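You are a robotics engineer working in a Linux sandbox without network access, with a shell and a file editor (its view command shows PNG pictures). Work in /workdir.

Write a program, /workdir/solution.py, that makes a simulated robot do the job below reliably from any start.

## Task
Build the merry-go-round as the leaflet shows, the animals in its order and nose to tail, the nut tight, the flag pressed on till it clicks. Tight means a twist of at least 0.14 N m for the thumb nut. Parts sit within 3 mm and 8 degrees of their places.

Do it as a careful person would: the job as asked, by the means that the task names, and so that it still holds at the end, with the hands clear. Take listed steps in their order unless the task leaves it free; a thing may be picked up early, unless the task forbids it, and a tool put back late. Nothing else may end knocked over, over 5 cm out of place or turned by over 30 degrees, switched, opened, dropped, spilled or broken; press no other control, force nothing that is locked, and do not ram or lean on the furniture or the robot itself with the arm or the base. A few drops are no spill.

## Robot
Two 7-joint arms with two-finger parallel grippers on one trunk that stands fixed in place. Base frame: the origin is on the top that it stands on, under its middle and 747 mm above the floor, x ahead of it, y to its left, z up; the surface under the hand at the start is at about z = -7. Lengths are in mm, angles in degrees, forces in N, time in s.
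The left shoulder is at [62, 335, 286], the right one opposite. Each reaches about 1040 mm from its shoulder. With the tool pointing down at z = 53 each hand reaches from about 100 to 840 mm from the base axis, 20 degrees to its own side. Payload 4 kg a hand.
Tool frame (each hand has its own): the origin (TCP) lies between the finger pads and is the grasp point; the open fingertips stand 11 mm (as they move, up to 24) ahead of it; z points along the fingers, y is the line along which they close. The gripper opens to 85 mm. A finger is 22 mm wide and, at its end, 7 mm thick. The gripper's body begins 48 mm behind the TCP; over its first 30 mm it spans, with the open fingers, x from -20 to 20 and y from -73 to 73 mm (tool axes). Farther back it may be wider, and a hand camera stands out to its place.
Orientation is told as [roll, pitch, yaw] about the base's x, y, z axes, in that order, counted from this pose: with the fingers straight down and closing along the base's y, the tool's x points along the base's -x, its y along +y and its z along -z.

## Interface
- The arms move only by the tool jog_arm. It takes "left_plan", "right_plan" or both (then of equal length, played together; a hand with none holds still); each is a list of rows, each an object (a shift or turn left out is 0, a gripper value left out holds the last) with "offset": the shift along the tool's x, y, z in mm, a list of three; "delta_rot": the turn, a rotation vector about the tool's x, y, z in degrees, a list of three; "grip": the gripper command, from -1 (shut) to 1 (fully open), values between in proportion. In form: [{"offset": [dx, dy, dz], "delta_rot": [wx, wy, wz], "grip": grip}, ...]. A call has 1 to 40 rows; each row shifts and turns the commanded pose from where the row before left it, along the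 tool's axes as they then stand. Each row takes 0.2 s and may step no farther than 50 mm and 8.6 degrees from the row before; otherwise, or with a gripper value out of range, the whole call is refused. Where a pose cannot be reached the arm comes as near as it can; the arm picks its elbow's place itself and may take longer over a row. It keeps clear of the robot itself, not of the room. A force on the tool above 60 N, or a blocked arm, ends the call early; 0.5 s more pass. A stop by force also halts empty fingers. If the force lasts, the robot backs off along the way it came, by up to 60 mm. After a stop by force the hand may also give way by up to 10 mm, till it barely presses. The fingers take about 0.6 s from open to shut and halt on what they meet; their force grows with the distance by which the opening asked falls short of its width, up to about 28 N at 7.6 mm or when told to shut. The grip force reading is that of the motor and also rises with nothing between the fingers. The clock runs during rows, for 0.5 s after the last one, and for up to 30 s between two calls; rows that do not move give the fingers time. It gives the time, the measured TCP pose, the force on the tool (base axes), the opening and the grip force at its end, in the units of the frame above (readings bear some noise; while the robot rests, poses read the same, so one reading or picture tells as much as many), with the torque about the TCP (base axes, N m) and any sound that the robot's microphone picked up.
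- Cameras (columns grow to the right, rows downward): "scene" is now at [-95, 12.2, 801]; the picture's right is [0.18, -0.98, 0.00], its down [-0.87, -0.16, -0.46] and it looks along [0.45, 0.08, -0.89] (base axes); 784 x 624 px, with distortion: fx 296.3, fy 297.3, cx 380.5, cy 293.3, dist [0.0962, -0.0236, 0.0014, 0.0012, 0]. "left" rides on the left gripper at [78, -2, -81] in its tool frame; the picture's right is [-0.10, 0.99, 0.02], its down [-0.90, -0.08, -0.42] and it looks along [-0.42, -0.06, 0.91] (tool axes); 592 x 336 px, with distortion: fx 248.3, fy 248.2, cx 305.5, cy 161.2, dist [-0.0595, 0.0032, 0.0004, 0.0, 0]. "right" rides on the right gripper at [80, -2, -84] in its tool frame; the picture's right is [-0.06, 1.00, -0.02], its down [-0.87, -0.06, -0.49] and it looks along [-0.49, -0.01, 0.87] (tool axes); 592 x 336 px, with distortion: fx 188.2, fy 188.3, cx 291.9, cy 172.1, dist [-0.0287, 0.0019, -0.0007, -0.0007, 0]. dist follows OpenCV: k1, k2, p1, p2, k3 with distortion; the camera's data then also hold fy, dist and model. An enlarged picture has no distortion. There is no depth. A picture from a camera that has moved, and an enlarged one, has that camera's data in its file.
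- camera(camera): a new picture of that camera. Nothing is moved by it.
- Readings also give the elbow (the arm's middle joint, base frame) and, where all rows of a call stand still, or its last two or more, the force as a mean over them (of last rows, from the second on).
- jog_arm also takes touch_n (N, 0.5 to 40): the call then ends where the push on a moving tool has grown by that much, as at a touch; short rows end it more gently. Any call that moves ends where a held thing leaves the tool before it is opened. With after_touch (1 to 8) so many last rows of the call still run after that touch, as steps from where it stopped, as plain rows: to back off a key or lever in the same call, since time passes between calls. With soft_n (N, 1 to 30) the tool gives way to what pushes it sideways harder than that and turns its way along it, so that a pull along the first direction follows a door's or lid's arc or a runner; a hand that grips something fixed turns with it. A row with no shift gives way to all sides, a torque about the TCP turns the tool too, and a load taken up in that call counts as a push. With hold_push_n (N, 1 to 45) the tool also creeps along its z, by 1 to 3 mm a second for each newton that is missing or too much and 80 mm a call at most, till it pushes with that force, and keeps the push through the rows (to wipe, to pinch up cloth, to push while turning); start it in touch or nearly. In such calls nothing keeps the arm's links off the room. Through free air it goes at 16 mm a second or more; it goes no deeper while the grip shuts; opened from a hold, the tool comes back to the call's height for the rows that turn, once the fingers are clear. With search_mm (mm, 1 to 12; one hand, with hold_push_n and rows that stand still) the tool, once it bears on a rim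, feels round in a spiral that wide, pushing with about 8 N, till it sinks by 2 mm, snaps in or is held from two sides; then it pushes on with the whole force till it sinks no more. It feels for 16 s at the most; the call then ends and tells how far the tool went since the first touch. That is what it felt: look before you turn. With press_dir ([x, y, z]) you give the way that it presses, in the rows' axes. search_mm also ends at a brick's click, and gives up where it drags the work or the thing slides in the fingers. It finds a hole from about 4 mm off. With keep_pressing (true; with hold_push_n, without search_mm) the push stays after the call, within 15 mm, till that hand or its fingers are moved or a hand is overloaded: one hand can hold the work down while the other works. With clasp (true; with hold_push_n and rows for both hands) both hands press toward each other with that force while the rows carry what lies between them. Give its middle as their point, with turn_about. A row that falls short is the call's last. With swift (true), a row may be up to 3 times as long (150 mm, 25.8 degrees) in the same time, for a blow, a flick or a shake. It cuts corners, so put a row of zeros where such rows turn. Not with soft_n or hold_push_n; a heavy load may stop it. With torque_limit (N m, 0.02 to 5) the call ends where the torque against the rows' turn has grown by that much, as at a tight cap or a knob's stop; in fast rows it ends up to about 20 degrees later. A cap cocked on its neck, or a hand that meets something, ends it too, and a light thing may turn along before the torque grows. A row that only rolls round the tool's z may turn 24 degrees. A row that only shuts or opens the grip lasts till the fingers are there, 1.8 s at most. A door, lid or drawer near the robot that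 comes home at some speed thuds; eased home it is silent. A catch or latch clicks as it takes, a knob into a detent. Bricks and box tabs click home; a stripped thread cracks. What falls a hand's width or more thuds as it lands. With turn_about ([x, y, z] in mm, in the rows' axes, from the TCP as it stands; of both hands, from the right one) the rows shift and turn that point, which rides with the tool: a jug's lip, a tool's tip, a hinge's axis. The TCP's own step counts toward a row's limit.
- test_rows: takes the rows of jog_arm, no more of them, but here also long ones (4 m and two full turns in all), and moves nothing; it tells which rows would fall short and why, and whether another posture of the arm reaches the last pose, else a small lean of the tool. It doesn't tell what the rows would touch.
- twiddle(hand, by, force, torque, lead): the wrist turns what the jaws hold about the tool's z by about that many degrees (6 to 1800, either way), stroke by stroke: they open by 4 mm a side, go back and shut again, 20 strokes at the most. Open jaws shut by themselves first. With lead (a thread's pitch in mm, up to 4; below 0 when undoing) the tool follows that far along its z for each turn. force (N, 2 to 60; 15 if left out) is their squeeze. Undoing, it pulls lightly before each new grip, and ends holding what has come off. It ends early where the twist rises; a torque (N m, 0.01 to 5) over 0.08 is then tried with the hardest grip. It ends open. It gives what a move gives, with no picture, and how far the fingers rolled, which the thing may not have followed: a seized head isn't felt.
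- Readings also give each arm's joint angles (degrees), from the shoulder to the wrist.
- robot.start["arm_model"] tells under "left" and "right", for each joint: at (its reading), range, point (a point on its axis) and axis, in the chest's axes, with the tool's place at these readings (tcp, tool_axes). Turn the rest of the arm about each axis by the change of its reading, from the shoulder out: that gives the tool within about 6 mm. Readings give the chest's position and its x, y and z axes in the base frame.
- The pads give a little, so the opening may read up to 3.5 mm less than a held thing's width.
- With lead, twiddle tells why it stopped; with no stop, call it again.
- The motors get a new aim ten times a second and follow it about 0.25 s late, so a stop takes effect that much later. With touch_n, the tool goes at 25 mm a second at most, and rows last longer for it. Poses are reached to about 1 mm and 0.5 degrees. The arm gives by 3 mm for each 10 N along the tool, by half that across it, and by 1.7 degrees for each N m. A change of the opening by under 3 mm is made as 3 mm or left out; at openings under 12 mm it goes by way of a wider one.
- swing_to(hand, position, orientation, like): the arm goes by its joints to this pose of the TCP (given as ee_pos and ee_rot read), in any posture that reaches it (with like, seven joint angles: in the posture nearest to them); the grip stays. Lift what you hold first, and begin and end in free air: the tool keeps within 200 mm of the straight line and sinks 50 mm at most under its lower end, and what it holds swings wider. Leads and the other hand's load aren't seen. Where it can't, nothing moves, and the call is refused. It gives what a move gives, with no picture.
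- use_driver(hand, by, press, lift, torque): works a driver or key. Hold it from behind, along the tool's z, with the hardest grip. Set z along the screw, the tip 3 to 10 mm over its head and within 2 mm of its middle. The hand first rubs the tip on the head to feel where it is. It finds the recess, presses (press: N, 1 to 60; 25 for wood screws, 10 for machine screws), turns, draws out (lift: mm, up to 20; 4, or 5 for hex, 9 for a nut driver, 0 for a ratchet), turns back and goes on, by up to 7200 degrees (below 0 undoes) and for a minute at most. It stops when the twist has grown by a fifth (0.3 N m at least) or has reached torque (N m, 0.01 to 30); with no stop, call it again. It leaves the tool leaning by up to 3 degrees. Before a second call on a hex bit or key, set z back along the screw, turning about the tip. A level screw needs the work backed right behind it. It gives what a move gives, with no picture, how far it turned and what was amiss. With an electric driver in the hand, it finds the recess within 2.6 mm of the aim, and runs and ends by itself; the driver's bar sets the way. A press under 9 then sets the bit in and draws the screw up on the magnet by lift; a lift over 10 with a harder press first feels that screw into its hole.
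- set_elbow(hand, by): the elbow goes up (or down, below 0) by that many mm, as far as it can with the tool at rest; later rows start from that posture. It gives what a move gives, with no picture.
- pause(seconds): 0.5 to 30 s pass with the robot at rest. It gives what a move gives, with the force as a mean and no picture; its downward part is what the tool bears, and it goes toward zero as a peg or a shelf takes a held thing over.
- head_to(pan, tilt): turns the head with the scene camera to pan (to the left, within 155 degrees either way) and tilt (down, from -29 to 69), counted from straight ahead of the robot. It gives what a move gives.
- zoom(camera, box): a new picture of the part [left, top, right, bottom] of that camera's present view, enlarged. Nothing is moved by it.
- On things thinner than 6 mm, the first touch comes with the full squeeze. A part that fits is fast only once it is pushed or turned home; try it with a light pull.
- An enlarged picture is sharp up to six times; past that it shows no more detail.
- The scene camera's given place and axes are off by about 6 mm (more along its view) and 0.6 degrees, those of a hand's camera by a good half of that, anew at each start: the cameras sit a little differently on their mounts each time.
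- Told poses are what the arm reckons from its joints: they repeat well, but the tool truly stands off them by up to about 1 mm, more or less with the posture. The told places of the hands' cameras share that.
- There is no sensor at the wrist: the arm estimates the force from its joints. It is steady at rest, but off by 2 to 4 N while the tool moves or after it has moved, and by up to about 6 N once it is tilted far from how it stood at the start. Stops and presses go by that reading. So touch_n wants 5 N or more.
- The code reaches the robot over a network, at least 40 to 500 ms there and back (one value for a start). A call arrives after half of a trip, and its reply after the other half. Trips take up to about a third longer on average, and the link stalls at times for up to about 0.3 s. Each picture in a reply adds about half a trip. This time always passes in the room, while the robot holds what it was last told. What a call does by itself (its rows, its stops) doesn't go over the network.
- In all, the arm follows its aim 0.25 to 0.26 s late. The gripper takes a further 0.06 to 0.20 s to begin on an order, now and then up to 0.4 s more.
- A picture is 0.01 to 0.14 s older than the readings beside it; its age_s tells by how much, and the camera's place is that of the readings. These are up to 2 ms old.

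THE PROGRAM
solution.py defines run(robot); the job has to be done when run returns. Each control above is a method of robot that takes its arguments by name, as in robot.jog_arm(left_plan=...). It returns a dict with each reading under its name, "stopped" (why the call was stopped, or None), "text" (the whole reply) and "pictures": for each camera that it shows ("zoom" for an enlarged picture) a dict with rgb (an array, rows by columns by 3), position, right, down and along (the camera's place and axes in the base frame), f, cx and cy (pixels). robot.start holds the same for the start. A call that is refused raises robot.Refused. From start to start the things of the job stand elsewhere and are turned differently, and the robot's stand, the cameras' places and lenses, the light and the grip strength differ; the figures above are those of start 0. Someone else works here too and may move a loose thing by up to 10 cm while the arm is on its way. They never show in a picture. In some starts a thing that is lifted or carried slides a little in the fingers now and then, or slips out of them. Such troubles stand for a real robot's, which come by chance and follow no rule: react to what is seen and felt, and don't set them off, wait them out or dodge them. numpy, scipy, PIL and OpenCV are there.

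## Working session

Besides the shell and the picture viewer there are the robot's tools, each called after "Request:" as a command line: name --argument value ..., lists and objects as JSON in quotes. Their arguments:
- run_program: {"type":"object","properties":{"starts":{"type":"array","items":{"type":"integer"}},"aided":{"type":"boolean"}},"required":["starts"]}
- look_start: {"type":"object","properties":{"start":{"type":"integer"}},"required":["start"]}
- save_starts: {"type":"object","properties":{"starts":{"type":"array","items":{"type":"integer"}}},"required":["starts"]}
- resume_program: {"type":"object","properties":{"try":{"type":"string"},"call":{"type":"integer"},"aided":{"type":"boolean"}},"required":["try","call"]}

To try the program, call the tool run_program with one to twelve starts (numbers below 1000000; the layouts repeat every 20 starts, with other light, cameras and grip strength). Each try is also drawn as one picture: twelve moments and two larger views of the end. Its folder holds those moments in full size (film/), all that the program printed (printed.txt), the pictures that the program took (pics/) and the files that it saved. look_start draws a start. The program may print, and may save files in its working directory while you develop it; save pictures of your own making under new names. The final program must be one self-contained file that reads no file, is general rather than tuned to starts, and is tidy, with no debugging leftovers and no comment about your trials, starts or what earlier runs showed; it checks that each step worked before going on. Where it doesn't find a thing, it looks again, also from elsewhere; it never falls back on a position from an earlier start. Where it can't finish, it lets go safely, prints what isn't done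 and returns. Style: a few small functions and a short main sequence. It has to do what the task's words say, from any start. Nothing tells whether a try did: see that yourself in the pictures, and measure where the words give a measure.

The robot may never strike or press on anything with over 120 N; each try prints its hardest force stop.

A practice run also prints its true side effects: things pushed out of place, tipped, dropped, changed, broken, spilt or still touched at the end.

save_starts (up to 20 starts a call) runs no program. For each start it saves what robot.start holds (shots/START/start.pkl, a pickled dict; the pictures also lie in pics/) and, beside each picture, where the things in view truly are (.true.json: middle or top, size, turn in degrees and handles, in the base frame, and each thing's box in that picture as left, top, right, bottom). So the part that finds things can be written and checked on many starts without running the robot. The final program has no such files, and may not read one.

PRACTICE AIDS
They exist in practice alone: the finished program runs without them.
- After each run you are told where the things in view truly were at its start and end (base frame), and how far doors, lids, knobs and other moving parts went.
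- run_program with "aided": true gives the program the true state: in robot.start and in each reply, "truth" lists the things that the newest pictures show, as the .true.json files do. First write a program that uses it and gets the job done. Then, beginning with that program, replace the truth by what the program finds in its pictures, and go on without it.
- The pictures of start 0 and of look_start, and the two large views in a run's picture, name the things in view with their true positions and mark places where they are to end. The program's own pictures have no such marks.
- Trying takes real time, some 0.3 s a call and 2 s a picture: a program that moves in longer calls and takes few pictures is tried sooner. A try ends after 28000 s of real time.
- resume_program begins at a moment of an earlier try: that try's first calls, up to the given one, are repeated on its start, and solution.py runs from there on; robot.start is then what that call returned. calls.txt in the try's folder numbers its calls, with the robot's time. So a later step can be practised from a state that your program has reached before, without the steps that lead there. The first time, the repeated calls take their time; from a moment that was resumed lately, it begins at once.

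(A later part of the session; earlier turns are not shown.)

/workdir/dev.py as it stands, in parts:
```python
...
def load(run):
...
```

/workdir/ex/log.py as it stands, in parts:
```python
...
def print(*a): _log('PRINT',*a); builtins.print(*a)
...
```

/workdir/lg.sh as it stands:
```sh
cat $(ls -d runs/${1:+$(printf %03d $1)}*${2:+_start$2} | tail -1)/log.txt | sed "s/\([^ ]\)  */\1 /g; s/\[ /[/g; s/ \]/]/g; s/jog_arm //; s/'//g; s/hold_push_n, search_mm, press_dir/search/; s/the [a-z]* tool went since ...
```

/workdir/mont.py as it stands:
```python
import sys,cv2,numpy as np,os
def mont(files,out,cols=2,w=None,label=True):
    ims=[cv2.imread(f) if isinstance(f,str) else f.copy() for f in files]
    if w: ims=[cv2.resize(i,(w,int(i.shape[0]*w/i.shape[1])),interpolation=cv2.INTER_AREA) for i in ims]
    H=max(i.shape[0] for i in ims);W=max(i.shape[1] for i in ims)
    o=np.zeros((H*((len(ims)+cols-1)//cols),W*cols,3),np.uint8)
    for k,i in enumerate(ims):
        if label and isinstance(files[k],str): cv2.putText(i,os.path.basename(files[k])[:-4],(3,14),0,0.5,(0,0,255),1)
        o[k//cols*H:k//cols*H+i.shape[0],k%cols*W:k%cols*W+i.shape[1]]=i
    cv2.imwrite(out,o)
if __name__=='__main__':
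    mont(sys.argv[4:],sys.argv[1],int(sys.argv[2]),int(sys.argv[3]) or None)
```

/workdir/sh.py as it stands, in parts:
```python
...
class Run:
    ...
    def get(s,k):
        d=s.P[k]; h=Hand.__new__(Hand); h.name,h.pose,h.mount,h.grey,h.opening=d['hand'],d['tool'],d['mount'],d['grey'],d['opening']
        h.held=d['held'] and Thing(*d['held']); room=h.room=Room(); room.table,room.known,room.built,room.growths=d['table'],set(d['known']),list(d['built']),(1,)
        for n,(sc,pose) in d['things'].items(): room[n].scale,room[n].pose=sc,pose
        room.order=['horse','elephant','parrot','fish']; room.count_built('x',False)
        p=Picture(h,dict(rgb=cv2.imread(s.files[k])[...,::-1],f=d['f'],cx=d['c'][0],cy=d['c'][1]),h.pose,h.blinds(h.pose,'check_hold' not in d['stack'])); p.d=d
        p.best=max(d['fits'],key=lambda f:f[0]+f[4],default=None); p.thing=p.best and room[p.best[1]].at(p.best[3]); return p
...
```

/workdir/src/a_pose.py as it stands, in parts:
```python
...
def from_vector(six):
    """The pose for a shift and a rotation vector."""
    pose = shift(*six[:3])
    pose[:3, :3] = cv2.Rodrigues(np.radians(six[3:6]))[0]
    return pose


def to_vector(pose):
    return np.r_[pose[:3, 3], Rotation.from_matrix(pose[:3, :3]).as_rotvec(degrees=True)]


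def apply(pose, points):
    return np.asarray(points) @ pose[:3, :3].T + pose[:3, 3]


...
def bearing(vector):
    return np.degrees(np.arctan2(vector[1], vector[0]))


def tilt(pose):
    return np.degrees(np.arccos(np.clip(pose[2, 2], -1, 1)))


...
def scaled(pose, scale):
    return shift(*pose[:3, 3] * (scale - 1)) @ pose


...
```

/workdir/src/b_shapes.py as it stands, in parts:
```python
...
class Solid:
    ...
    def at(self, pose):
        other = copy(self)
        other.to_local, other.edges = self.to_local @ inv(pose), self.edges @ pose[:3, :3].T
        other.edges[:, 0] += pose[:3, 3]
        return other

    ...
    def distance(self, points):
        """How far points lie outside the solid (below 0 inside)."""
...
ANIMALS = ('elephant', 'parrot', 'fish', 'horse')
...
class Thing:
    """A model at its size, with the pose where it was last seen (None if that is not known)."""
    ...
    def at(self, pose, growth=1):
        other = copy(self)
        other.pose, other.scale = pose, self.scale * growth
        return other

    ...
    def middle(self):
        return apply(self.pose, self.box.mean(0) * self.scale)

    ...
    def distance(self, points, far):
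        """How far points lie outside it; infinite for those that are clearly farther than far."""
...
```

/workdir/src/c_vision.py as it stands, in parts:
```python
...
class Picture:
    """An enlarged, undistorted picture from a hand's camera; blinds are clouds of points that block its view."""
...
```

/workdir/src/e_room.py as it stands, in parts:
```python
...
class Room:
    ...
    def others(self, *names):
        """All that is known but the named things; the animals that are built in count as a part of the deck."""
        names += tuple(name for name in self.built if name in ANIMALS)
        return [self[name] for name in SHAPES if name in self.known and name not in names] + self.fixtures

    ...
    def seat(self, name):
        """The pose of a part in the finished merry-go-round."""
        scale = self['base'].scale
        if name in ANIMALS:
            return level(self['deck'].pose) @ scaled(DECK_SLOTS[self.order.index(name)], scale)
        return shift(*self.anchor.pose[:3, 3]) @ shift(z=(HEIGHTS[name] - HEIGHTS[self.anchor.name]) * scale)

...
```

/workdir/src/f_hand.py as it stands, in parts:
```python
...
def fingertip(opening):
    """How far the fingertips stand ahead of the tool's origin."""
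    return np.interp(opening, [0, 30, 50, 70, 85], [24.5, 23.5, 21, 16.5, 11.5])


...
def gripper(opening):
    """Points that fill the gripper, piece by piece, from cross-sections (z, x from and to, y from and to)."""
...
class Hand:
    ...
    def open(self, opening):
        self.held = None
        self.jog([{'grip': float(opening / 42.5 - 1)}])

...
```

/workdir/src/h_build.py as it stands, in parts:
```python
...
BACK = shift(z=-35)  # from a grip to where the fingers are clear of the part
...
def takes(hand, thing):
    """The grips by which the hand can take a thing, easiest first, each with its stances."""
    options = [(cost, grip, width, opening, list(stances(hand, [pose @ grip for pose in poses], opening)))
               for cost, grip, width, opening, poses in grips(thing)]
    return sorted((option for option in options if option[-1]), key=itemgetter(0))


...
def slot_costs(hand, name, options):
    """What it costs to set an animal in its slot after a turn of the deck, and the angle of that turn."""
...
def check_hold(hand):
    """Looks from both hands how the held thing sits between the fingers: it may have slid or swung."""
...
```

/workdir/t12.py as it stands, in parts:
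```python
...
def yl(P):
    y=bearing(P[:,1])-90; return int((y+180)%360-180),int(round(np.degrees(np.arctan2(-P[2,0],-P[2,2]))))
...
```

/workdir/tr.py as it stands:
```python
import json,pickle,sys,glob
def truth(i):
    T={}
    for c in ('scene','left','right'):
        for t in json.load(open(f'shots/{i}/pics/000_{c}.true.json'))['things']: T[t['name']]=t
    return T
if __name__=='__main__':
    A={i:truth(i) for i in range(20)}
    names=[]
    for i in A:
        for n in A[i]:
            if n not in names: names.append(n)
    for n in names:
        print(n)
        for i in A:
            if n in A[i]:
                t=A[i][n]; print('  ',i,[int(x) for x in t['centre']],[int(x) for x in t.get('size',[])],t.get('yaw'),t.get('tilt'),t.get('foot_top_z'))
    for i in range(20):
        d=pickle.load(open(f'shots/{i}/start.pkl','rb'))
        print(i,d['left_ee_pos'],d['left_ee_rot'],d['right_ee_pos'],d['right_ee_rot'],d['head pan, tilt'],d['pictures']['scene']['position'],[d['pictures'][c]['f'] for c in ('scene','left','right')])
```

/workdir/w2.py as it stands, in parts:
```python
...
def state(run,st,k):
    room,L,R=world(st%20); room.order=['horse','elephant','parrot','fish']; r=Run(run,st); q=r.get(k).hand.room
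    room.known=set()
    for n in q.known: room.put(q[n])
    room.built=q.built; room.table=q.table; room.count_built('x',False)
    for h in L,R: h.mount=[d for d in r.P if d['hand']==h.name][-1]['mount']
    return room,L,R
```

```bash
cd /workdir && python sh.py 3 41:36 95 96 97 146 147 148 && cat sh.py w2.py && cat src/c_vision.py
```

```text
from dev import *
class Run:
    def __init__(s,a,b):
        s.dir=sorted(glob.glob(f'/workdir/runs/{int(a):03d}_start{b}'))[-1]; s.P=pickle.load(open(s.dir+'/log.pkl','rb'))
        s.files=sorted(glob.glob(s.dir+'/pics/*zoom*.png'),key=lambda f:int(f.split('/')[-1].split('_')[0]))
    def get(s,k):
        d=s.P[k]; h=Hand.__new__(Hand); h.name,h.pose,h.mount,h.grey,h.opening=d['hand'],d['tool'],d['mount'],d['grey'],d['opening']
        h.held=d['held'] and Thing(*d['held']); room=h.room=Room(); room.table,room.known,room.built,room.growths=d['table'],set(d['known']),list(d['built']),(1,)
        for n,(sc,pose) in d['things'].items(): room[n].scale,room[n].pose=sc,pose
        room.order=['horse','elephant','parrot','fish']; room.count_built('x',False)
        p=Picture(h,dict(rgb=cv2.imread(s.files[k])[...,::-1],f=d['f'],cx=d['c'][0],cy=d['c'][1]),h.pose,h.blinds(h.pose,'check_hold' not in d['stack'])); p.d=d
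        p.best=max(d['fits'],key=lambda f:f[0]+f[4],default=None); p.thing=p.best and room[p.best[1]].at(p.best[3]); return p
if __name__=='__main__':
    ims=[]; cols=int(sys.argv[1])
    for a in sys.argv[2:]:
        if ':' in a: r=Run(*a.split(':')); continue
        p=r.get(int(a)); im=draw(p,*([p.thing] if p.best else []),others=p.hand.room.others(p.best[1]) if p.best else [])
        cv2.putText(im,f"{a} {p.d['stack'][-1]} {p.best[1]} {p.best[0]:.2f}" if p.best else a,(3,20),0,.7,(0,0,255),2); ims.append(im)
    mont(ims,'v/a.png',cols,min(592,1260//cols))
from t12 import *
from sh import Run
import dev
def state(run,st,k):
    room,L,R=world(st%20); room.order=['horse','elephant','parrot','fish']; r=Run(run,st); q=r.get(k).hand.room
    room.known=set()
    for n in q.known: room.put(q[n])
    room.built=q.built; room.table=q.table; room.count_built('x',False)
    for h in L,R: h.mount=[d for d in r.P if d['hand']==h.name][-1]['mount']
    return room,L,R

# ---------------------------------------------------------------- seeing

def sample(image, pixels):
    pixels = np.float32(pixels)
    return cv2.remap(image, pixels[..., 0], pixels[..., 1], cv2.INTER_LINEAR)


def evened(normals):
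    """Edge normals weighted so that rare directions count as much as common ones."""
    return normals @ np.linalg.cholesky(inv(normals.T @ normals + np.eye(2) / 2))


class Picture:
    """An enlarged, undistorted picture from a hand's camera; blinds are clouds of points that block its view."""

    def __init__(self, hand, data, tool, blinds):
        self.hand, self.tool = hand, tool
        self.focal, self.centre = data['f'], np.array([data['cx'], data['cy']])
        self.rgb = np.float32(data['rgb'] / hand.grey)
        self.fields = {}
        self.clear = np.ones(self.rgb.shape[:2], np.float32)
        for blind in blinds:
            cv2.fillConvexPoly(self.clear, cv2.convexHull(np.int32(self.project(blind))), 0)

    @property
    def eye(self):
        return (self.tool @ self.hand.mount)[:3, 3]

    def project(self, points):
        local = apply(inv(self.tool @ self.hand.mount), points)
        return local[..., :2] / np.maximum(local[..., 2:], 1) * self.focal + self.centre

    def sharpness(self, thing):
        """Pixels for each mm at a thing."""
        return self.focal / norm(thing.middle - self.eye)

    def edge_strength(self, pixels, normals, blur, saturate):
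        """How well the picture shows edges with these normals at these pixels."""
        blur = max(1, round(blur))
        if blur not in self.fields:
            smooth = cv2.GaussianBlur(3 * self.rgb - 2 * self.rgb.mean(2, keepdims=True), (0, 0), blur)
            slope = (np.gradient(smooth, axis=1) + 1j * np.gradient(smooth, axis=0)) * blur
            field = (slope ** 2).sum(2) * self.clear
            self.fields[blur] = np.float32(np.dstack([field.real, field.imag]))
        field = sample(self.fields[blur], pixels) @ [1, 1j]
        along = (field * (normals @ [1, -1j]) ** 2).real
        return along / (abs(field) + 0.025 ** 2) if saturate else along / np.sqrt(abs(field) + 1e-9)

    def outline(self, thing, others=(), most=2000):
        """The edge points of a thing that this picture should show, their pixels and normals."""
        points, ways = thing.visible_edges(self.eye, others, most)
        pixels = self.project(apply(thing.pose, points * thing.scale))
        ahead = self.project(apply(thing.pose, (points + 0.1 * ways) * thing.scale)) - pixels
        shown = sample(self.clear, pixels[None])[0] > 0.9 if len(pixels) else []
        return points[shown], pixels[shown], unit(ahead[shown, ::-1] * [1, -1])

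    def share(self, thing, others=()):
        """How much of a thing's outline is neither hidden nor outside the picture."""
        return len(self.outline(thing, others)[0]) / max(1, len(thing.visible_edges(self.eye)[0]))

    def match(self, thing, reach, others=()):
        """Pairs the edge points of a thing with the best edges within reach (mm) of them."""
        points, pixels, normals = self.outline(thing, others)
        if len(points) < 10:
            return []
        reach = max(2.5, reach * self.sharpness(thing))
        steps = np.linspace(-reach, reach, 21)
        strength = self.edge_strength(pixels + normals * steps[:, None, None], normals, reach / 6, False)
        before, here, after = strength[:-2], strength[1:-1], strength[2:]
        peaks = here * (here > before) * (here >= after)
        best = (peaks * np.exp(-(steps[1:-1, None] / reach) ** 2)).argmax(0), np.arange(len(points))
        offset = steps[best[0] + 1] + reach / 20 * ((after - before) / (2 * here - before - after + 1e-9))[best]
        found = peaks[best] > 0.012
        return [(self, points[found], (pixels + normals * offset[:, None])[found], normals[found] * 5 / reach)]

    def score(self, thing, others=()):
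        """From 0 to 1: how much of a thing's outline shows where it is thought to be, in all directions."""
        points, pixels, normals = self.outline(thing, others)
        if len(points) < max(30, len(thing.visible_edges(self.eye)[0]) / 4):
            return 0
        steps = np.linspace(-1, 1, 3)[:, None, None] * max(1, 0.2 * self.sharpness(thing))
        strength = self.edge_strength(pixels + normals * steps, normals, 1, True).max(0)
        return np.linalg.eigvalsh(evened(normals).T * strength @ evened(normals)) @ [0.75, 0.25]

    def tint(self, thing):
        """The share of a thing's place in the picture that has its colour."""
        mask = np.zeros(self.clear.shape, np.uint8)
        cv2.fillConvexPoly(mask, cv2.convexHull(np.int32(self.outline(thing)[1])), 1)
        return likeness(self.rgb, thing.name)[mask > 0].mean()

    def slide(self, thing, reach, step):
        """Slides a thing over the table to where its outline suits best; gives that score and thing."""
        points, _, normals = self.outline(thing, most=200)
        if len(points) < 30:
            return 0, thing
        moves = np.mgrid[-reach:reach + 0.1:step, -reach:reach + 0.1:step, :1].reshape(3, -1).T
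        pixels = self.project(apply(thing.pose, points * thing.scale) + moves[:, None])
        strength = self.edge_strength(pixels, normals, 0.4 * step * self.sharpness(thing), True)
        scores = strength @ (evened(normals) ** 2).mean(1)
        return scores.max(), thing.at(shift(*moves[scores.argmax()]) @ thing.pose)


def likeness(rgb, name, leeway=18):
    """From 0 to 1 for each pixel: how like the colour of a thing it is."""
    hue, saturation, value = np.moveaxis(cv2.cvtColor(rgb, cv2.COLOR_RGB2HSV), 2, 0)
    if PATCHES[name][0] is None:
        return np.clip(rgb.min(2) - 0.4, 0, 1)
    pale = {'rack': 0.05, 'collar': 0.35, 'deck': 0.35, 'fish': 0.4}.get(name, 0.15)
    off = abs((hue - PATCHES[name][0] + 180) % 360 - 180) / (leeway if 10 < PATCHES[name][0] < 60 else 32)
    return np.clip(2 - 2 * off, 0, 1) * np.clip((saturation - pale) / 0.25, 0, 1) * (value > 0.15)


def solve(change, spread, matches):
    """The thing change(values) that lies best on matched edges; spread is how large the values may be."""
    def misfit(values):
        thing, errors = change(values * spread), []
        for picture, points, pixels, normals in matches:
            errors.extend(((picture.project(apply(thing.pose, points * thing.scale)) - pixels) * normals).sum(1))
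        return np.r_[np.sign(errors) * np.sqrt(np.log1p(np.square(errors))) / 2, values]
    return change(least_squares(misfit, np.zeros(len(spread)), max_nfev=2 * len(spread)).x * spread)


def fit(thing, pictures, spread, reach, others=(), axes=np.eye(4)):
    """Moves a thing onto its edges, by about spread along and round some axes; gives its score and the thing."""
    pivot = shift(*(thing.middle - axes[:3, 3])) @ axes
    rest = inv(pivot) @ thing.pose
    for within in np.geomspace(reach, 0.6, 5):
        matches = [match for picture in pictures for match in picture.match(thing, within, others)]
        thing = solve(lambda six: thing.at(pivot @ from_vector(six) @ rest), spread, matches)
    return np.mean([picture.score(thing, others) for picture in pictures]), thing


def nudge(thing, picture, reach, others=()):
    """Like fit, but only shifts the thing, and only across the line of sight."""
    sight = unit(thing.middle - picture.eye)
    axes = turn('ZY', [bearing(sight), np.degrees(np.arccos(sight[2]))])
    return fit(thing, [picture], (2, 2, 0, 0, 0, 0), reach, others, axes)


SEEN, SURE = 0.62, 0.8  # the scores from which a thing counts as seen, and as seen beyond doubt


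def tumbles(picture, thing, reach):
    """The likeliest poses of a thing that may lie any way up."""
    ways = [turn('ZXY', [yaw, roll, pitch]) for roll, step in zip(range(-90, 91, 30), (360, 60, 36, 30, 36, 60, 360))
            for yaw, pitch in product(range(0, 360, 20), range(0, 360, step))]
    tweaks = [turn('xyz', angles) for angles in product((-10, 0, 10), repeat=3)]
    step = max(3, thing.size.max() / 25)
    rough = sorted((picture.slide(thing.turned(way), reach, step) for way in ways), key=itemgetter(0))
    return [max((picture.slide(guess.turned(tweak), step, step / 2) for tweak in tweaks), key=itemgetter(0))[1]
            for _, guess in rough[-20:]]


def best_fits(picture, guesses, reach, others):
    step = max(1.7, guesses[0].size.max() / 45)
    rough = sorted((picture.slide(guess, reach, step) for guess in guesses), key=itemgetter(0))
    spread = (5, 5, 0, 0, 0, 5) if guesses[0].name == 'rack' else (5, 5, 5, 3, 3, 5)
    return [fit(thing, [picture], spread, 1.5 * step, others) for score, thing in rough[-6:] if score > 0.25]


def recognise(picture, guesses, reach, others):
    """Scores and things, best first, for those guesses at a thing that the picture bears out; it may also have tumbled."""
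    found = best_fits(picture, guesses, reach, others)
    if guesses[0].name not in ('base', 'rack', 'leaflet') and all(score < SURE for score, _ in found):
        tumbled = tumbles(picture, guesses[0].centred(np.mean([guess.middle for guess in guesses], 0)), reach + 7)
        found += [(score - (1.1 - picture.share(thing, others)) / 2, thing) for score, thing in best_fits(picture, tumbled, 0, others)]
    return sorted((pair for pair in found if pair[0] > SEEN), key=itemgetter(0), reverse=True)


def crossing(eyes, points):
    """Where the lines of sight from eyes through points come nearest to each other."""
    across = [np.eye(3) - np.outer(way, way) for way in unit(np.subtract(points, eyes))]
    return np.linalg.lstsq(sum(across), sum(a @ point for a, point in zip(across, points)), rcond=None)[0]
```

View /workdir/v/a.png

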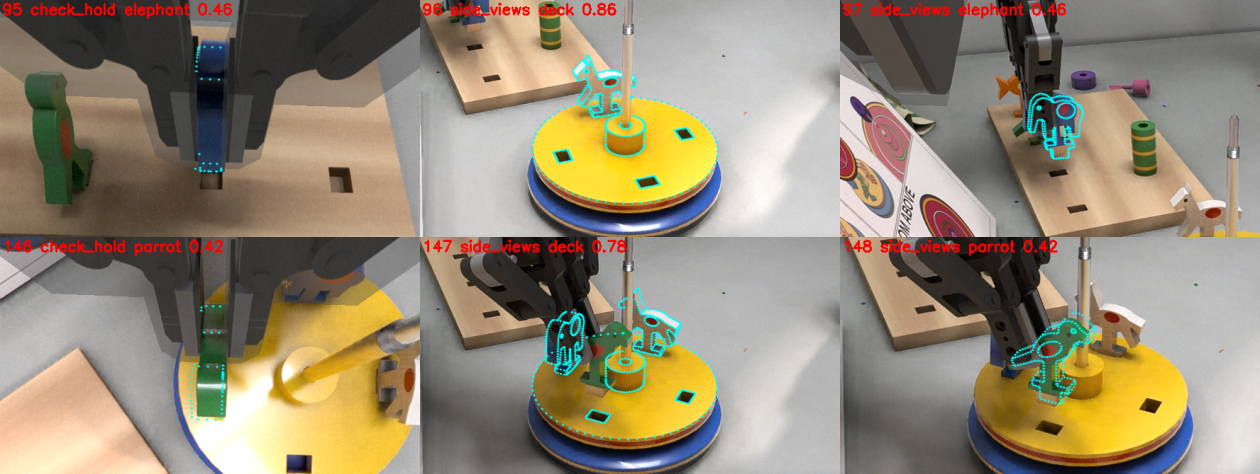

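```bash
cd /workdir && X="set_elbow\|swing_to" bash lg.sh 41 36 | sed -n '1,24p' | cut -c1-130; python st2.py 40 41 2>&1 | cut -c1-200; cat st2.py
```

```text
32 spot r leaflet p3 0.89 [545 71.7 125.4] y-7 t0.7 err[-20 1.7 2.4] y-96 t0
43 spot r base p5 0.88 [316.4 58.2 79.9] y0 t0.0 err[5.4 -6.8 10.9] y-103 t0
46 look base (-179, 15) p6 0.88 [314.5 57.6 73.8] y-3 t0.3 err[3.5 -7.4 4.8] y-103 t0
61 look base (-79, -40) p7 0.93 [317 64.3 76.2] y-1 t0.5 err[6 -0.7 7.2] y-103 t0
67 look base (19, 0) p8 0.81 [310.1 59.4 76.1] y5 t0.3 err[-0.9 -5.6 7.1] y-103 t0
72 look base (-60, -40) p9 0.86 [308.6 59.1 75.4] y-3 t0.5 err[-2.4 -5.9 6.4] y-103 t0
78 look base (40, 0) p10 0.88 [303.6 66.5 75] y1 t0.6 err[-7.4 1.5 6] y-103 t0
83 look base (-39, -40) p11 0.90 [315 68.9 77] y-6 t0.5 err[4 3.9 8] y-103 t0
95 look base (-139, 0) p12 0.88 [308.3 68.9 76] y-11 t0.1 err[-2.7 3.9 7] y-103 t0
106 look base (-20, -40) p13 0.90 [311.6 59.3 75.5] y-12 t0.5 err[0.6 -5.7 6.5] y-103 t0
106 calibrate right s=0.972 table -8.8 [309.8 64.2 69.4] y-20 t0.0 err[-1.2 -0.8 0.4] y-103 t0
111 spot r leaflet p15 0.88 [542.3 71.2 128] y-6 t0.6 err[-22.7 1.2 5] y-96 t0
111 read_leaflet [horse, elephant, parrot, fish]
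124 note_tub [array([461., 297., 876., 621]), [601.0, 459.0, 33.0], [312.0, 253.0, 86.0]]
131 look base (180, 0) p21 0.90 [311 67.5 64.5] y-18 t0.4 err[-0 2.5 -4.5] y-103 t0
148 look base (40, -40) p22 0.84 [312.5 60.5 65.3] y-11 t0.4 err[1.5 -4.5 -3.7] y-103 t0
153 look base (0, 0) p23 0.87 [312.3 59.9 63.9] y-10 t0.3 err[1.3 -5.1 -5.1] y-103 t0
159 look base (80, -40) p24 0.88 [315 61.2 64.1] y-15 t0.3 err[4 -3.8 -4.9] y-103 t0
164 look base (39, 0) p25 0.89 [314.9 60.7 65.2] y-7 t0.5 err[3.9 -4.3 -3.8] y-103 t0
169 look base (20, -40) p26 0.88 [311 60.4 64.9] y-10 t0.4 err[0 -4.6 -4.1] y-103 t0
179 look base (179, 15) p27 0.87 [310 67.8 63.6] y-7 t0.3 err[-1 2.8 -5.4] y-103 t0
188 look base (80, -40) p28 0.90 [315.4 61.3 64] y-7 t0.4 err[4.4 -3.7 -5] y-103 t0
188 calibrate left s=0.973 table -10.7 [311.5 63.8 67.6] y0 t0.0 err[0.5 -1.2 -1.4] y-103 t0
198 spot r deck p30 0.92 [339.4 235.1 8.9] y-84 t0.0 err[-4.6 3.1 -3.1] y96 t0
040_start18 r n52 [ 0.8 -0.5] sd[0.5 0.5] [179, -39, 20, -60, 39, -79, -160, -20] l n4 [-0.4 -0.8] sd[0.6 0.2] 
040_start22 r n49 [0.  0.3] sd[0.4 0.6] [-160, 0, 160, -19, 0, -60, -20, 0] l n4 [-0.8  0.4] sd[0.5 0.2] 
040_start23 r n54 [ 0.2 -0. ] sd[0.4 0.3] [-159, -39, 19, 0, 0, -20, 140, -60] l n4 [-1.  -0.9] sd[1.1 0.4] 
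040_start24 r n44 [-0.1  0.3] sd[0.4 0.4] [179, -40, 20, -19, 0, -79, -160, -60] l n3 [-0.1  1.1] sd[0.  0.3] 
040_start25 r n44 [ 0.3 -0.3] sd[0.8 0.8] [160, -59, 0, -20, 39, -39, -120, 0] l n2 [0.1 0.5] sd[0.6 0.1] 
040_start26 r n42 [-0.1  0.7] sd[0.7 0.5] [179, -39, 39, -20, -140, -20, 99, -39] l n4 [0.2 0.3] sd[0.1 0.3] 
040_start27 r n53 [0.1 0.2] sd[0.5 0.4] [-160, -19, 20, 0, 0, -60, -159, 140] l n6 [-0.1 -0.1] sd[0.6 1. ] 
040_start28 r n41 [0.4 0.2] sd[0.4 0.7] [-179, -59, 19, -19, 0, -20, 140, -59] l n4 [-0.  -0.8] sd[0. 0.] 
040_start6 r n39 [0.3 0.1] sd[0.5 0.3] [179, -40, 20, -20, -139, -19, 80, -40] l n6 [ 0.2 -0.5] sd[0.1 0.1] 
040_start9 r n47 [0.3 1.2] sd[0.5 0.9] [179, -60, 20, -20, 60, -39, -119, -60] l n3 [-0.4  0.3] sd[0.2 0.3] 
041_start29 r n47 [-0.3 -0.1] sd[0.5 0.4] [-179, -59, 20, -19, -59, -80, -119, -60] l n2 [ 0.8 -1.3] sd[0.1 0.3] 
041_start30 r n39 [-0.5 -0.5] sd[0.4 0.5] [-160, -40, 19, -19, 0, -19, -139, -59] l n4 [-0.9 -0.5] sd[0.1 0.1] 
041_start31 r n43 [0.1 0. ] sd[0.4 0.4] [-159, -39, 19, 0, 0, 0, 159, 139] l n4 [-0.3 -0.3] sd[0.3 0.3] 
041_start32 r n59 [-0.2  0.2] sd[0.4 0.3] [-179, -60, 20, -59, 60, -40, -140, 0] l n2 [-0.1 -0.3] sd[0.8 0.3] 
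041_start33 r n46 [-0.1  0.1] sd[0.5 0.5] [179, -59, 19, -20, 20, -19, -140, -59] l n2 [ 0.4 -0.3] sd[0.9 0. ] 
041_start34 r n15 [ 0.3 -0. ] sd[0.3 0.3] [179, -59, 20, -20, 0, -19, 139, 0] 
041_start35 r n40 [-0.1  0.5] sd[0.8 0.6] [179, -39, 19, -19, -20, -80, -159, 0] l n5 [-0.1 -0.1] sd[0.5 0.5] 
041_start36 r n35 [-1.2  0.7] sd[1.4 1. ] [-179, -79, 19, -60, 40, -39, -139, -20] l n13 [ 0.1 -0.6] sd[1.5 0.7] 
041_start37 r n44 [0.3 0. ] sd[0.4 0.5] [-139, -40, 20, 0, 160, -59, -40, -40] l n4 [0.2 0.3] sd[0.  0.2] 
041_start38 
041_start39 r n27 [ 0.2 -0.3] sd[0.7 0.5] [-160, -20, 19, 0, -120, 19, -40, 100] 
041_start6 r n41 [0.  0.2] sd[0.5 0.4] [179, -40, 19, -20, -139, -19, 79, -39, 19] l n4 [-0.1 -0.3] sd[0.  0.2] 
from dev import *
for f in sum([sorted(glob.glob(f'runs/{int(r):03d}_start*/log.pkl')) for r in sys.argv[1:]],[]):
    P=pickle.load(open(f,'rb')); out=f.split('/')[1]+' '
    for hand in 'right','left':
        E=[];Y=[]
        for d in P:
            if d['hand']!=hand or d['stack'][-1]!='look' or not d['fits']: continue
            if 'calibrate' in d['stack']: Y.append(int((bearing(d['tool'][:,1])+90)%360-180)); continue
            s,n,sc,pose,k=max([x for x in d['fits'] if x[4]==1],key=lambda x:x[0])
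            if n=='deck' or n not in d['truth'] or s<.8: continue
            t=Thing(n,sc,pose); C=inv(d['tool']@d['mount']); a=apply(C,t.middle); b=apply(C,d['truth'][n]['centre'])
            E.append((a[:2]/a[2]-b[:2]/b[2])*b[2])
        if E: E=np.array(E); out+=f"{hand[0]} n{len(E)} {np.median(E,0).round(1)} sd{(1.48*np.median(abs(E-np.median(E,0)),0)).round(1)} "+(f"{Y} " if hand=='right' else '')
    print(out)
```

```bash
cd /workdir && python sh.py 4 41:36 6 7 8 9 10 11 12 13 && cat > t45.py <<'E'
# best mount from the truth, against the calibrated one
from dev import *
def best_mount(P,hand):
    obs=[]
    for d in P:
        if d['hand']!=hand or d['stack'][-1] not in('look',) or not d['fits']: continue
        s,n,sc,pose,k=max([x for x in d['fits'] if x[4]==1],key=lambda x:x[0])
        if n=='deck' or n not in d['truth'] or s<.8: continue
        t=Thing(n,sc,pose); a=apply(inv(d['tool']@d['mount']),t.middle)
        obs.append((d['tool'],a[:2]/a[2],np.array(d['truth'][n]['centre']),n,d['k']))
    M=[d for d in P if d['hand']==hand][-1]['mount']
    def res(v,prior=True):
        out=[]
        for T,u,c,*_ in obs:
            b=apply(inv(T@M@from_vector(v[:6])),c+v[6:9]); out+=list((u-b[:2]/b[2])*b[2])
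        return np.r_[out,v/np.array([3,3,5,.4,.4,.4,2,2,2])*.5] if prior else np.reshape(out,(-1,2))
    v=least_squares(res,np.zeros(9),loss='soft_l1').x
    return v,res(v,False),res(0*v,False),obs,to_vector(inv([d for d in P if d['hand']==hand][0]['mount'])@M)
if __name__=='__main__':
  for f in sum([sorted(glob.glob(f'runs/{int(r):03d}_start*/log.pkl')) for r in sys.argv[1:]],[]):
    P=pickle.load(open(f,'rb'))
    if len(P)<60: continue
    v,r,r0,obs,d=best_mount(P,'right'); print(f.split('/')[1],len(obs),v[:3],(v[3:6]*10).round(),v[6:],'rms %.2f>%.2f'%(np.median(norm(r0,axis=1)),np.median(norm(r,axis=1))),'cal',d[:3],(d[3:]*10).round())
E
python t45.py 41
```

```text
041_start29 55 [0.66 0.32 0.18] [ 1. -1.  0.] [ 0.2   0.39 -0.24] rms 0.62>0.43 cal [ 1.49 -0.19  0.39] [-2.  3.  1.]
041_start30 47 [0.07 0.54 0.3 ] [ 1. -0.  0.] [ 0.37  0.65 -0.54] rms 0.94>0.43 cal [-0.86  3.65 -4.39] [ 1.  3. -0.]
041_start31 51 [-0.15  0.58  0.35] [ 1.  0. -0.] [ 0.09 -0.16  0.35] rms 0.49>0.44 cal [-2.13 -2.37  2.57] [-0. -2. -0.]
041_start32 67 [ 0.32 -0.09  0.24] [-0. -0.  0.] [-0.   -0.13  0.25] rms 0.48>0.41 cal [-4.    1.43  0.25] [ 3. -1.  2.]
041_start33 54 [-0.72 -0.22  0.07] [-0.  2.  0.] [0.22 0.4  0.03] rms 0.50>0.37 cal [-0.82  2.01 -6.66] [ 1.  0. -5.]
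041_start34 23 [-0.55 -0.18  0.18] [0. 1. 0.] [ 0.04 -0.22 -0.64] rms 0.54>0.37 cal [-0.09  0.44 -3.94] [-2.  4. -1.]
041_start35 47 [ 1.06 -0.33 -0.39] [-1. -2.  1.] [-0.75 -0.49  0.23] rms 1.02>0.43 cal [ 1.8  -0.28  2.58] [-0.  3.  0.]
041_start36 43 [ 2.51  0.15 -0.09] [ 1. -4.  0.] [-1.25 -0.34  0.15] rms 1.67>0.51 cal [-3.97 -1.62 -2.21] [-3.  5. -5.]
041_start37 52 [0.04 0.08 0.01] [ 0. -0. -0.] [ 0.13 -0.42  0.06] rms 0.62>0.46 cal [ 2.74 -2.23 -1.1 ] [-3. -1. -2.]
041_start39 35 [ 0.55 -0.63  0.41] [-1. -1.  0.] [ 0.56 -0.45 -0.49] rms 0.77>0.26 cal [-3.46  0.26 -0.83] [2. 1. 1.]
041_start6 49 [ 0.8  -0.79 -0.46] [-2. -1.  1.] [ 0.08 -0.31  0.11] rms 0.57>0.45 cal [-4.95 -2.01  3.55] [ 2. -2.  1.]
```

View /workdir/v/a.png

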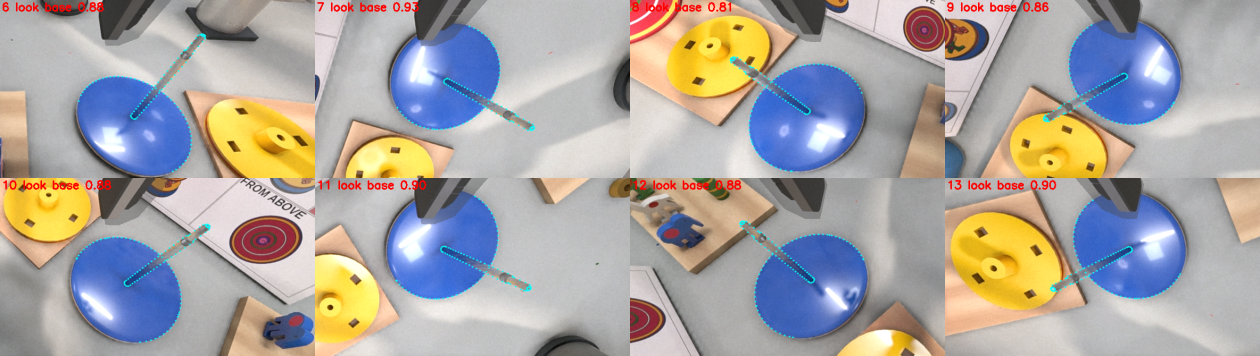

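```bash
cd /workdir && cat > t46.py <<'E'
# replay check_hold on logged runs
from sh import *
from multiprocessing import Pool
def true_pose(T,thing):
    return np.array(T['centre'])
def job(a):
    run,st=a; r=Run(run,st); out=[]
    for d in r.P:
        if d['stack'][-1]!='check_hold' or d['k']+2>=len(r.P): continue
        k=d['k']; own,b,s=r.get(k),r.get(k+1),r.get(k+2); h=own.hand; q=s.hand; h.partner=q; q.room=h.room; q.open=lambda o:None
        name=h.held.name; T={**d['truth'],**s.d['truth']}.get(name)
        if not T: continue
        def mk(p,hand): return lambda t,bl:Picture(hand,dict(rgb=cv2.imread(r.files[p.d['k']])[...,::-1],f=p.d['f'],cx=p.d['c'][0],cy=p.d['c'][1]),hand.pose,bl)
        h.portrait=mk(own,h); seq=[mk(b,q),mk(s,q)]; q.portrait=lambda t,bl:seq.pop(0)(t,bl)
        before=h.held; check_hold(h)
        e=lambda t:(t.at(h.pose@t.pose).middle-T['centre'],tilt(h.pose@t.pose)-T['tilt'])
        out.append((run,st,k,name,e(before),e(h.held),len(d['fits']),d['fits'][0][4]))
    return out
if __name__=='__main__':
    jobs=[(int(f.split('/')[1][:3]),int(f.split('start')[1].split('/')[0])) for r in sys.argv[1:] for f in glob.glob(f'runs/{int(r):03d}_start*/log.pkl')]
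    R=sum(Pool(4).map(job,jobs),[]); np.set_printoptions(precision=1,suppress=True)
    for run,st,k,n,(e0,t0),(e1,t1),nf,npic in R:
        if norm(e0)>3.2 or norm(e1)>3.2 or (n in ANIMALS and max(abs(t0),abs(t1))>4): print(run,st,k,n,e0,'%.0f'%t0,'->',e1,'%.0f'%t1,nf,npic)
    print(len(R),np.median([norm(x[4][0]) for x in R]),np.median([norm(x[5][0]) for x in R]),np.mean([norm(x[5][0][:2]) for x in R]))
E
nproc; time python t46.py 38 40 41
```

```text
2
38 14 54 collar [-1.4 -0.5  1. ] 0 -> [-0.8 -1.4  2.8] 8 10 2
38 14 73 deck [1.5 1.1 1.2] 0 -> [2.5 1.7 1.1] 0 10 2
38 14 109 parrot [0.2 1.5 5.2] -4 -> [-1.   0.3  0.2] -1 10 1
38 6 95 horse [ 0.7 -0.8  3.7] -4 -> [ 1.   0.  -0.2] 0 10 2
38 6 109 elephant [ 1.1 -0.3  3.8] -2 -> [  1.   -0.5 -13.5] -2 10 2
38 6 114 elephant [ 0.9  0.2 -3.2] -3 -> [-0.3  0.3 -2.4] -3 10 2
38 6 119 elephant [-1.3 -0.   5.3] -22 -> [-1.7  0.1  5. ] 3 10 2
38 7 92 elephant [1.4 1.  1.1] 0 -> [-2.3  1.1 -2.2] 2 10 2
38 19 71 deck [-1.9  0.   4.9] -1 -> [0.2 0.1 0.2] -0 10 2
38 21 61 collar [ 4.5 -3.2  0.7] 0 -> [ 2.8 -2.1 -0.4] 0 10 2
38 21 112 horse [ 2.4 -1.4 -0.6] 0 -> [ 2.9 -1.5  0.6] 2 10 2
38 21 207 nut [ 3.  -0.4 -5.5] -13 -> [ 0.6 -0.6 -0. ] 0 10 2
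40 22 74 horse [-0.6 -1.1  0.3] 0 -> [-2.5  1.7  2.1] 0 10 2
40 22 79 horse [-2.6  1.7  1.8] 0 -> [-1.2 -0.  -0.3] 0 10 2
40 18 160 nut [ 0.5 -1.  -1.2] -8 -> [ 0.3 -1.5 -3.1] -8 10 1
40 23 170 roof [ 0.1 -1.4  3.6] -2 -> [ 1.2 -1.6  0. ] -0 10 2
40 27 76 horse [-0.5 -0.2  3.4] -8 -> [-0.1 -0.  -0.4] 1 10 1
40 27 193 flag [ -0.8  -3.  -11.2] 0 -> [ -0.8  -3.  -11.2] 0 18 2
40 26 119 fish [-0.5 -0.1  3.8] -2 -> [-0.7  0.   0.2] 0 10 2
41 35 83 elephant [-0.6 -0.   0. ] 0 -> [0.6 1.2 0.8] 6 10 1
41 36 95 elephant [-0.5 -0.8  1.2] -1 -> [ -0.9  -0.5 -13.5] -0 19 2
41 36 100 elephant [ -0.    0.3 -13.9] -1 -> [-6.   0.3 -4. ] 21 19 2
41 36 146 parrot [-0.4 -0.3  1.9] 0 -> [  1.9  -3.6 -14.2] 7 19 2
306 1.156106581951632 0.9696143512900111 0.8900584826574298
real	5m47.652s
user	11m18.171s
sys	0m4.510s
```

```bash
cd /workdir && cat t12.py | head -40; cat > t47.py <<'E'
from w2 import *
run,st,k=map(int,sys.argv[1:4]); n=sys.argv[4]
room,L,R=state(run,st,k); room.sides=(min(-460,room['base'].middle[1]-620),max(460,room['base'].middle[1]+560))
th=room[n]; print(th.middle,bearing(th.pose[:,0]),tilt(th.pose),room.table,th.scale)
for h in R,L:
    o=takes(h,th); print(h.name,len(o),sorted({(yl(p[2]),) for x in o for p in x[-1]}))
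    print([(round(c,1),a) for c,a in slot_costs(h,n,o) if c<np.inf] if n in ANIMALS else '')
E
python t47.py 41 39 92 elephant
```

```text
# offline planner test with true poses
from dev import *
from tr import truth
class Rob:
    Refused=KeyError
    def __init__(s,i): s.start=pickle.load(open(f'shots/{i}/start.pkl','rb'))
    def camera(s,camera): return s.start
def world(i):
    T={k.split()[-1]:v for k,v in truth(i).items()}; room=Room(); rob=Rob(i)
    s=T['rack']['size'][0]/280; b=T['base']; room.measure(Thing('base',s,shift(*b['centre'][:2],b['foot_top_z'][0])))
    for n in SHAPES:
        if n in T and n!='base':
            t=T[n]; R=turn('z',t['yaw']+90*(n in('rack','leaflet')))
            if n=='flag': R=turn('ZYZ',[t['yaw']-91,t['tilt'],76])
            P=shift(*(t['centre']-apply(R,room[n].box.mean(0)*room[n].scale)))@R
            if n=='leaflet': P=shift(*t['centre'])@R@shift(-95,0,-132.5)
            if n in RINGS: P[2,3]=room.ground(P[:3,3],n) if t['foot_top_z'][0]<room.table+3 else room.table+14*s
            if n=='rack': P[2,3]=room.table
            room.note(room[n].at(P))
    x=max(420,max(room["deck"].middle[0],room["roof"].middle[0])+85); room.fixtures.append(Thing('tub',1,shift(x+150,b['centre'][1]+420,room.table),[block(300,340,100,shift(z=100))]))
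    L,R=Hand(rob,room,'left'),Hand(rob,room,'right'); L.partner,R.partner=R,L; L.grey=R.grey=128
    for h in L,R: h.pose=h.parking=post(h)
    return room,L,R
def yl(P):
    y=bearing(P[:,1])-90; return int((y+180)%360-180),int(round(np.degrees(np.arctan2(-P[2,0],-P[2,2]))))
if __name__=='__main__':
  for i in map(int,sys.argv[1:]):
    room,L,R=world(i); room.order=['horse','elephant','parrot','fish']; o=[]; t0=time.time()
    def way(h,P):
        h.joints=[0]*6+[posture(h.shoulder,h.pose)[5]*h.side]
        return '' if h.clear_way(P) else ' NOWAY'
    def pick(h,n,pose,w,op):
        h.opening=op; o.append(f"{n[:4]} {yl(pose)}{'t' if op-w<10 else ''}{way(h,pose@BACK)}"); h.pose=pose; h.opening=w
        h.held=room[n].at(inv(pose)@room[n].pose); o[-1]+=f'x{h.held.middle[0]:.0f}' if n in ANIMALS else h.name[0]; room.known.discard(n)
    def place(h,holder,goal,op):
        rise=30 if holder=='rack' or h.held.name in ANIMALS else room.table+161*h.held.scale+20-goal[2,3]
        P=goal@inv(h.held.pose); global done
        o[-1]+=f">{yl(P)}{' RACK' if holder=='rack' else ''}{way(h,shift(z=rise)@P)}"; room.note(h.held.at(goal)); h.held=None; h.pose=P@BACK; done=holder!='rack'
    def stroke(h,n,P):
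        h.opening=0; h.pose=h.parking; o.append(f"STROKE{h.name[0]} {_yl(P[0])}>{_yl(P[-1])}{len(P)}{way(h,P[0]@BACK)}")
[ 344.83 -279.93   27.37] 172.28367889487797 0.10627678322111457 -3.058633216988994 0.9374550313768186
right 60 [((-7, -36),), ((-7, -29),), ((-7, -22),), ((-7, -14),), ((-7, -7),), ((-7, 0),), ((172, 0),), ((172, 7),), ((172, 14),), ((172, 22),)]
[]
left 0 []
[]
```

```bash
cd /workdir && cat >> t47.py <<'E'
def why(h,poses,opening):
    own=np.concatenate(gripper(round(opening))); need=.8+(fingertip(opening)-own[:,2])/22
    pts=np.array([apply(p,own) for p in poses]); o={}
    for t in room.others(n):
        g=t.distance(pts,25)-need; i=np.unravel_index(g.argmin(),g.shape)
        if g[i]<0: o[t.name]=(round(g[i],1),i[0],own[i[1]].round())
    g=pts[...,2]-room.table-need
    if g.min()<0: o['table']=round(g.min(),1)
    return o
if len(sys.argv)>5:
  print(room['base'].pose[:3,3],room['deck'].pose[:3,3],room['deck'].scale,room.seat(n)[:3,3])
  for cost,grip,w,op,picks in takes(R,th):
    if op-w<10: P=room.seat(n)@grip; print(yl(picks[0][2]),grip[:3,3].round(),op.round(),why(R,[P,P@scaled(BACK,.4),P@BACK],op),why(R,[P],w))
E
python t47.py 41 39 92 elephant w | cut -c1-230 | tail -32; bash lg.sh 41 39 | grep -n "pick\|lower\|calib"
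```

```text
[]
[257.73 -71.62  -3.06] [258.59 -72.    24.34] 0.9374550313768186 [305.46 -72.02  33.72]
(-7, -14) [-11.   0.  39.] 15.0 {'base': (np.float64(-4.1), np.int64(0), array([ 20., -48., -34.]))} {'base': (np.float64(-4.8), np.int64(0), array([ 20., -46., -34.]))}
(-7, -22) [-12.   0.  40.] 15.0 {'base': (np.float64(-1.8), np.int64(0), array([ 20., -45., -27.]))} {'base': (np.float64(-0.4), np.int64(0), array([ 20., -46., -34.]))}
(-7, -7) [-10.   0.  38.] 15.0 {'base': (np.float64(-6.0), np.int64(0), array([ 20., -47., -69.]))} {'base': (np.float64(-6.3), np.int64(0), array([ 20., -47., -69.]))}
(-7, -29) [-14.   0.  40.] 15.0 {'deck': (np.float64(-1.5), np.int64(0), array([-20., -35., -20.]))} {'deck': (np.float64(-0.8), np.int64(0), array([-20., -33., -20.]))}
(-7, -14) [ 8.  0. 39.] 15.0 {'base': (np.float64(-5.7), np.int64(0), array([  6., -49., -62.]))} {'base': (np.float64(-5.9), np.int64(0), array([  6., -48., -62.]))}
(-7, -7) [ 9.  0. 38.] 15.0 {'base': (np.float64(-6.1), np.int64(0), array([  0., -47., -55.]))} {'base': (np.float64(-6.2), np.int64(0), array([  0., -47., -69.]))}
(-7, -14) [-16.   0.  39.] 15.0 {'base': (np.float64(-1.5), np.int64(0), array([ 20., -45., -27.]))} {'base': (np.float64(-1.1), np.int64(0), array([ 20., -46., -34.]))}
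(-7, -22) [-17.   0.  40.] 15.0 {'deck': (np.float64(-0.6), np.int64(0), array([-20., -35., -20.]))} {'deck': (np.float64(-0.1), np.int64(0), array([-17., -34., -18.]))}
(-7, 0) [-9. -0. 37.] 15.0 {'base': (np.float64(-4.7), np.int64(0), array([ 13., -47., -55.]))} {'base': (np.float64(-4.6), np.int64(0), array([ 13., -48., -48.]))}
(172, 0) [-9.  0. 37.] 15.0 {'base': (np.float64(-4.7), np.int64(0), array([-13.,  47., -55.]))} {'base': (np.float64(-4.6), np.int64(0), array([-13.,  48., -48.]))}
(-7, -22) [ 7.  0. 40.] 15.0 {'base': (np.float64(-6.3), np.int64(0), array([ 20., -47., -69.]))} {'base': (np.float64(-6.3), np.int64(0), array([ 20., -47., -69.]))}
(172, 7) [-10.   0.  38.] 15.0 {'base': (np.float64(-6.0), np.int64(0), array([-20.,  47., -69.]))} {'base': (np.float64(-6.3), np.int64(0), array([-20.,  47., -69.]))}
(-7, -29) [ 5.  0. 40.] 15.0 {'base': (np.float64(-5.5), np.int64(0), array([ 20., -49., -48.]))} {'base': (np.float64(-5.9), np.int64(0), array([ 20., -48., -48.]))}
(172, 14) [-11.   0.  39.] 15.0 {'base': (np.float64(-4.1), np.int64(0), array([-20.,  48., -34.]))} {'base': (np.float64(-4.8), np.int64(0), array([-20.,  46., -34.]))}
(-7, -7) [-16.   0.  38.] 15.0 {'base': (np.float64(-5.0), np.int64(0), array([ 20., -49., -48.]))} {'base': (np.float64(-5.3), np.int64(0), array([ 20., -48., -48.]))}
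(-7, -29) [-20.   0.  40.] 15.0 {'deck': (np.float64(-3.3), np.int64(0), array([-17., -34., -18.]))} {'deck': (np.float64(-2.5), np.int64(0), array([-17., -34., -18.]))}
(172, 7) [ 9.  0. 38.] 15.0 {'base': (np.float64(-6.1), np.int64(0), array([  0.,  47., -55.]))} {'base': (np.float64(-6.2), np.int64(0), array([  0.,  47., -69.]))}
(-7, -14) [14.  0. 39.] 15.0 {'base': (np.float64(-5.8), np.int64(0), array([  0., -49., -48.]))} {'base': (np.float64(-5.8), np.int64(0), array([  0., -48., -48.]))}
(-7, -7) [14.  0. 38.] 15.0 {'base': (np.float64(-6.2), np.int64(0), array([ -6., -47., -69.]))} {'base': (np.float64(-6.4), np.int64(0), array([ -6., -47., -69.]))}
(-7, 0) [-15.  -0.  37.] 15.0 {'base': (np.float64(-5.5), np.int64(0), array([ 13., -47., -55.]))} {'base': (np.float64(-5.4), np.int64(0), array([ 13., -48., -48.]))}
(172, 0) [-15.   0.  37.] 15.0 {'base': (np.float64(-5.5), np.int64(0), array([-13.,  47., -55.]))} {'base': (np.float64(-5.4), np.int64(0), array([-13.,  48., -48.]))}
(172, 14) [ 8.  0. 39.] 15.0 {'base': (np.float64(-5.7), np.int64(0), array([ -6.,  49., -62.]))} {'base': (np.float64(-5.9), np.int64(0), array([ -6.,  48., -62.]))}
(172, 7) [-16.   0.  38.] 15.0 {'base': (np.float64(-5.0), np.int64(0), array([-20.,  49., -48.]))} {'base': (np.float64(-5.3), np.int64(0), array([-20.,  48., -48.]))}
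(-7, -22) [13.  0. 40.] 15.0 {'base': (np.float64(-6.2), np.int64(0), array([ 13., -47., -69.]))} {'base': (np.float64(-6.1), np.int64(0), array([ 13., -48., -62.]))}
(-7, -36) [ 7.  0. 39.] 15.0 {'base': (np.float64(-4.5), np.int64(0), array([ 13., -48., -34.]))} {'base': (np.float64(-4.6), np.int64(0), array([ 20., -50., -41.]))}
(-7, -29) [10.  0. 40.] 15.0 {'base': (np.float64(-5.6), np.int64(0), array([ 20., -47., -55.]))} {'base': (np.float64(-5.9), np.int64(0), array([ 13., -48., -48.]))}
(172, 22) [ 7.  0. 40.] 15.0 {'base': (np.float64(-6.3), np.int64(0), array([-20.,  47., -69.]))} {'base': (np.float64(-6.3), np.int64(0), array([-20.,  47., -69.]))}
(172, 7) [14.  0. 38.] 15.0 {'base': (np.float64(-6.2), np.int64(0), array([  6.,  47., -69.]))} {'base': (np.float64(-6.4), np.int64(0), array([  6.,  47., -69.]))}
(172, 14) [14.  0. 39.] 15.0 {'base': (np.float64(-5.8), np.int64(0), array([  0.,  49., -48.]))} {'base': (np.float64(-5.8), np.int64(0), array([  0.,  48., -48.]))}
(172, 22) [13.  0. 40.] 15.0 {'base': (np.float64(-6.2), np.int64(0), array([-13.,  47., -69.]))} {'base': (np.float64(-6.1), np.int64(0), array([-13.,  48., -62.]))}
1:92 calibrate right s=0.937 table -3.1 [258.9 -72.4 72.4] y0 t0.0 err[0.9 -0.4 0.4] y-89 t0
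4:178 calibrate left s=0.937 table -3.1 [258.4 -72.3 72.4] y20 t0.0 err[0.4 -0.3 0.4] y-89 t0
9:248 pick collar (-140, 36) w23.9 [6.6 0 22.7]
15:278 lower collar True (179, 36) short -0.4
24:352 pick deck (43, -36) w27.1 [-9.1 -0.3 25.1]
32:389 lower deck True (17, -35) short 0.4
41:461 pick horse (175, 29) w9.2 [-7.9 -0.9 26]
46:484 lower horse True (-178, 29) short -1.7
```

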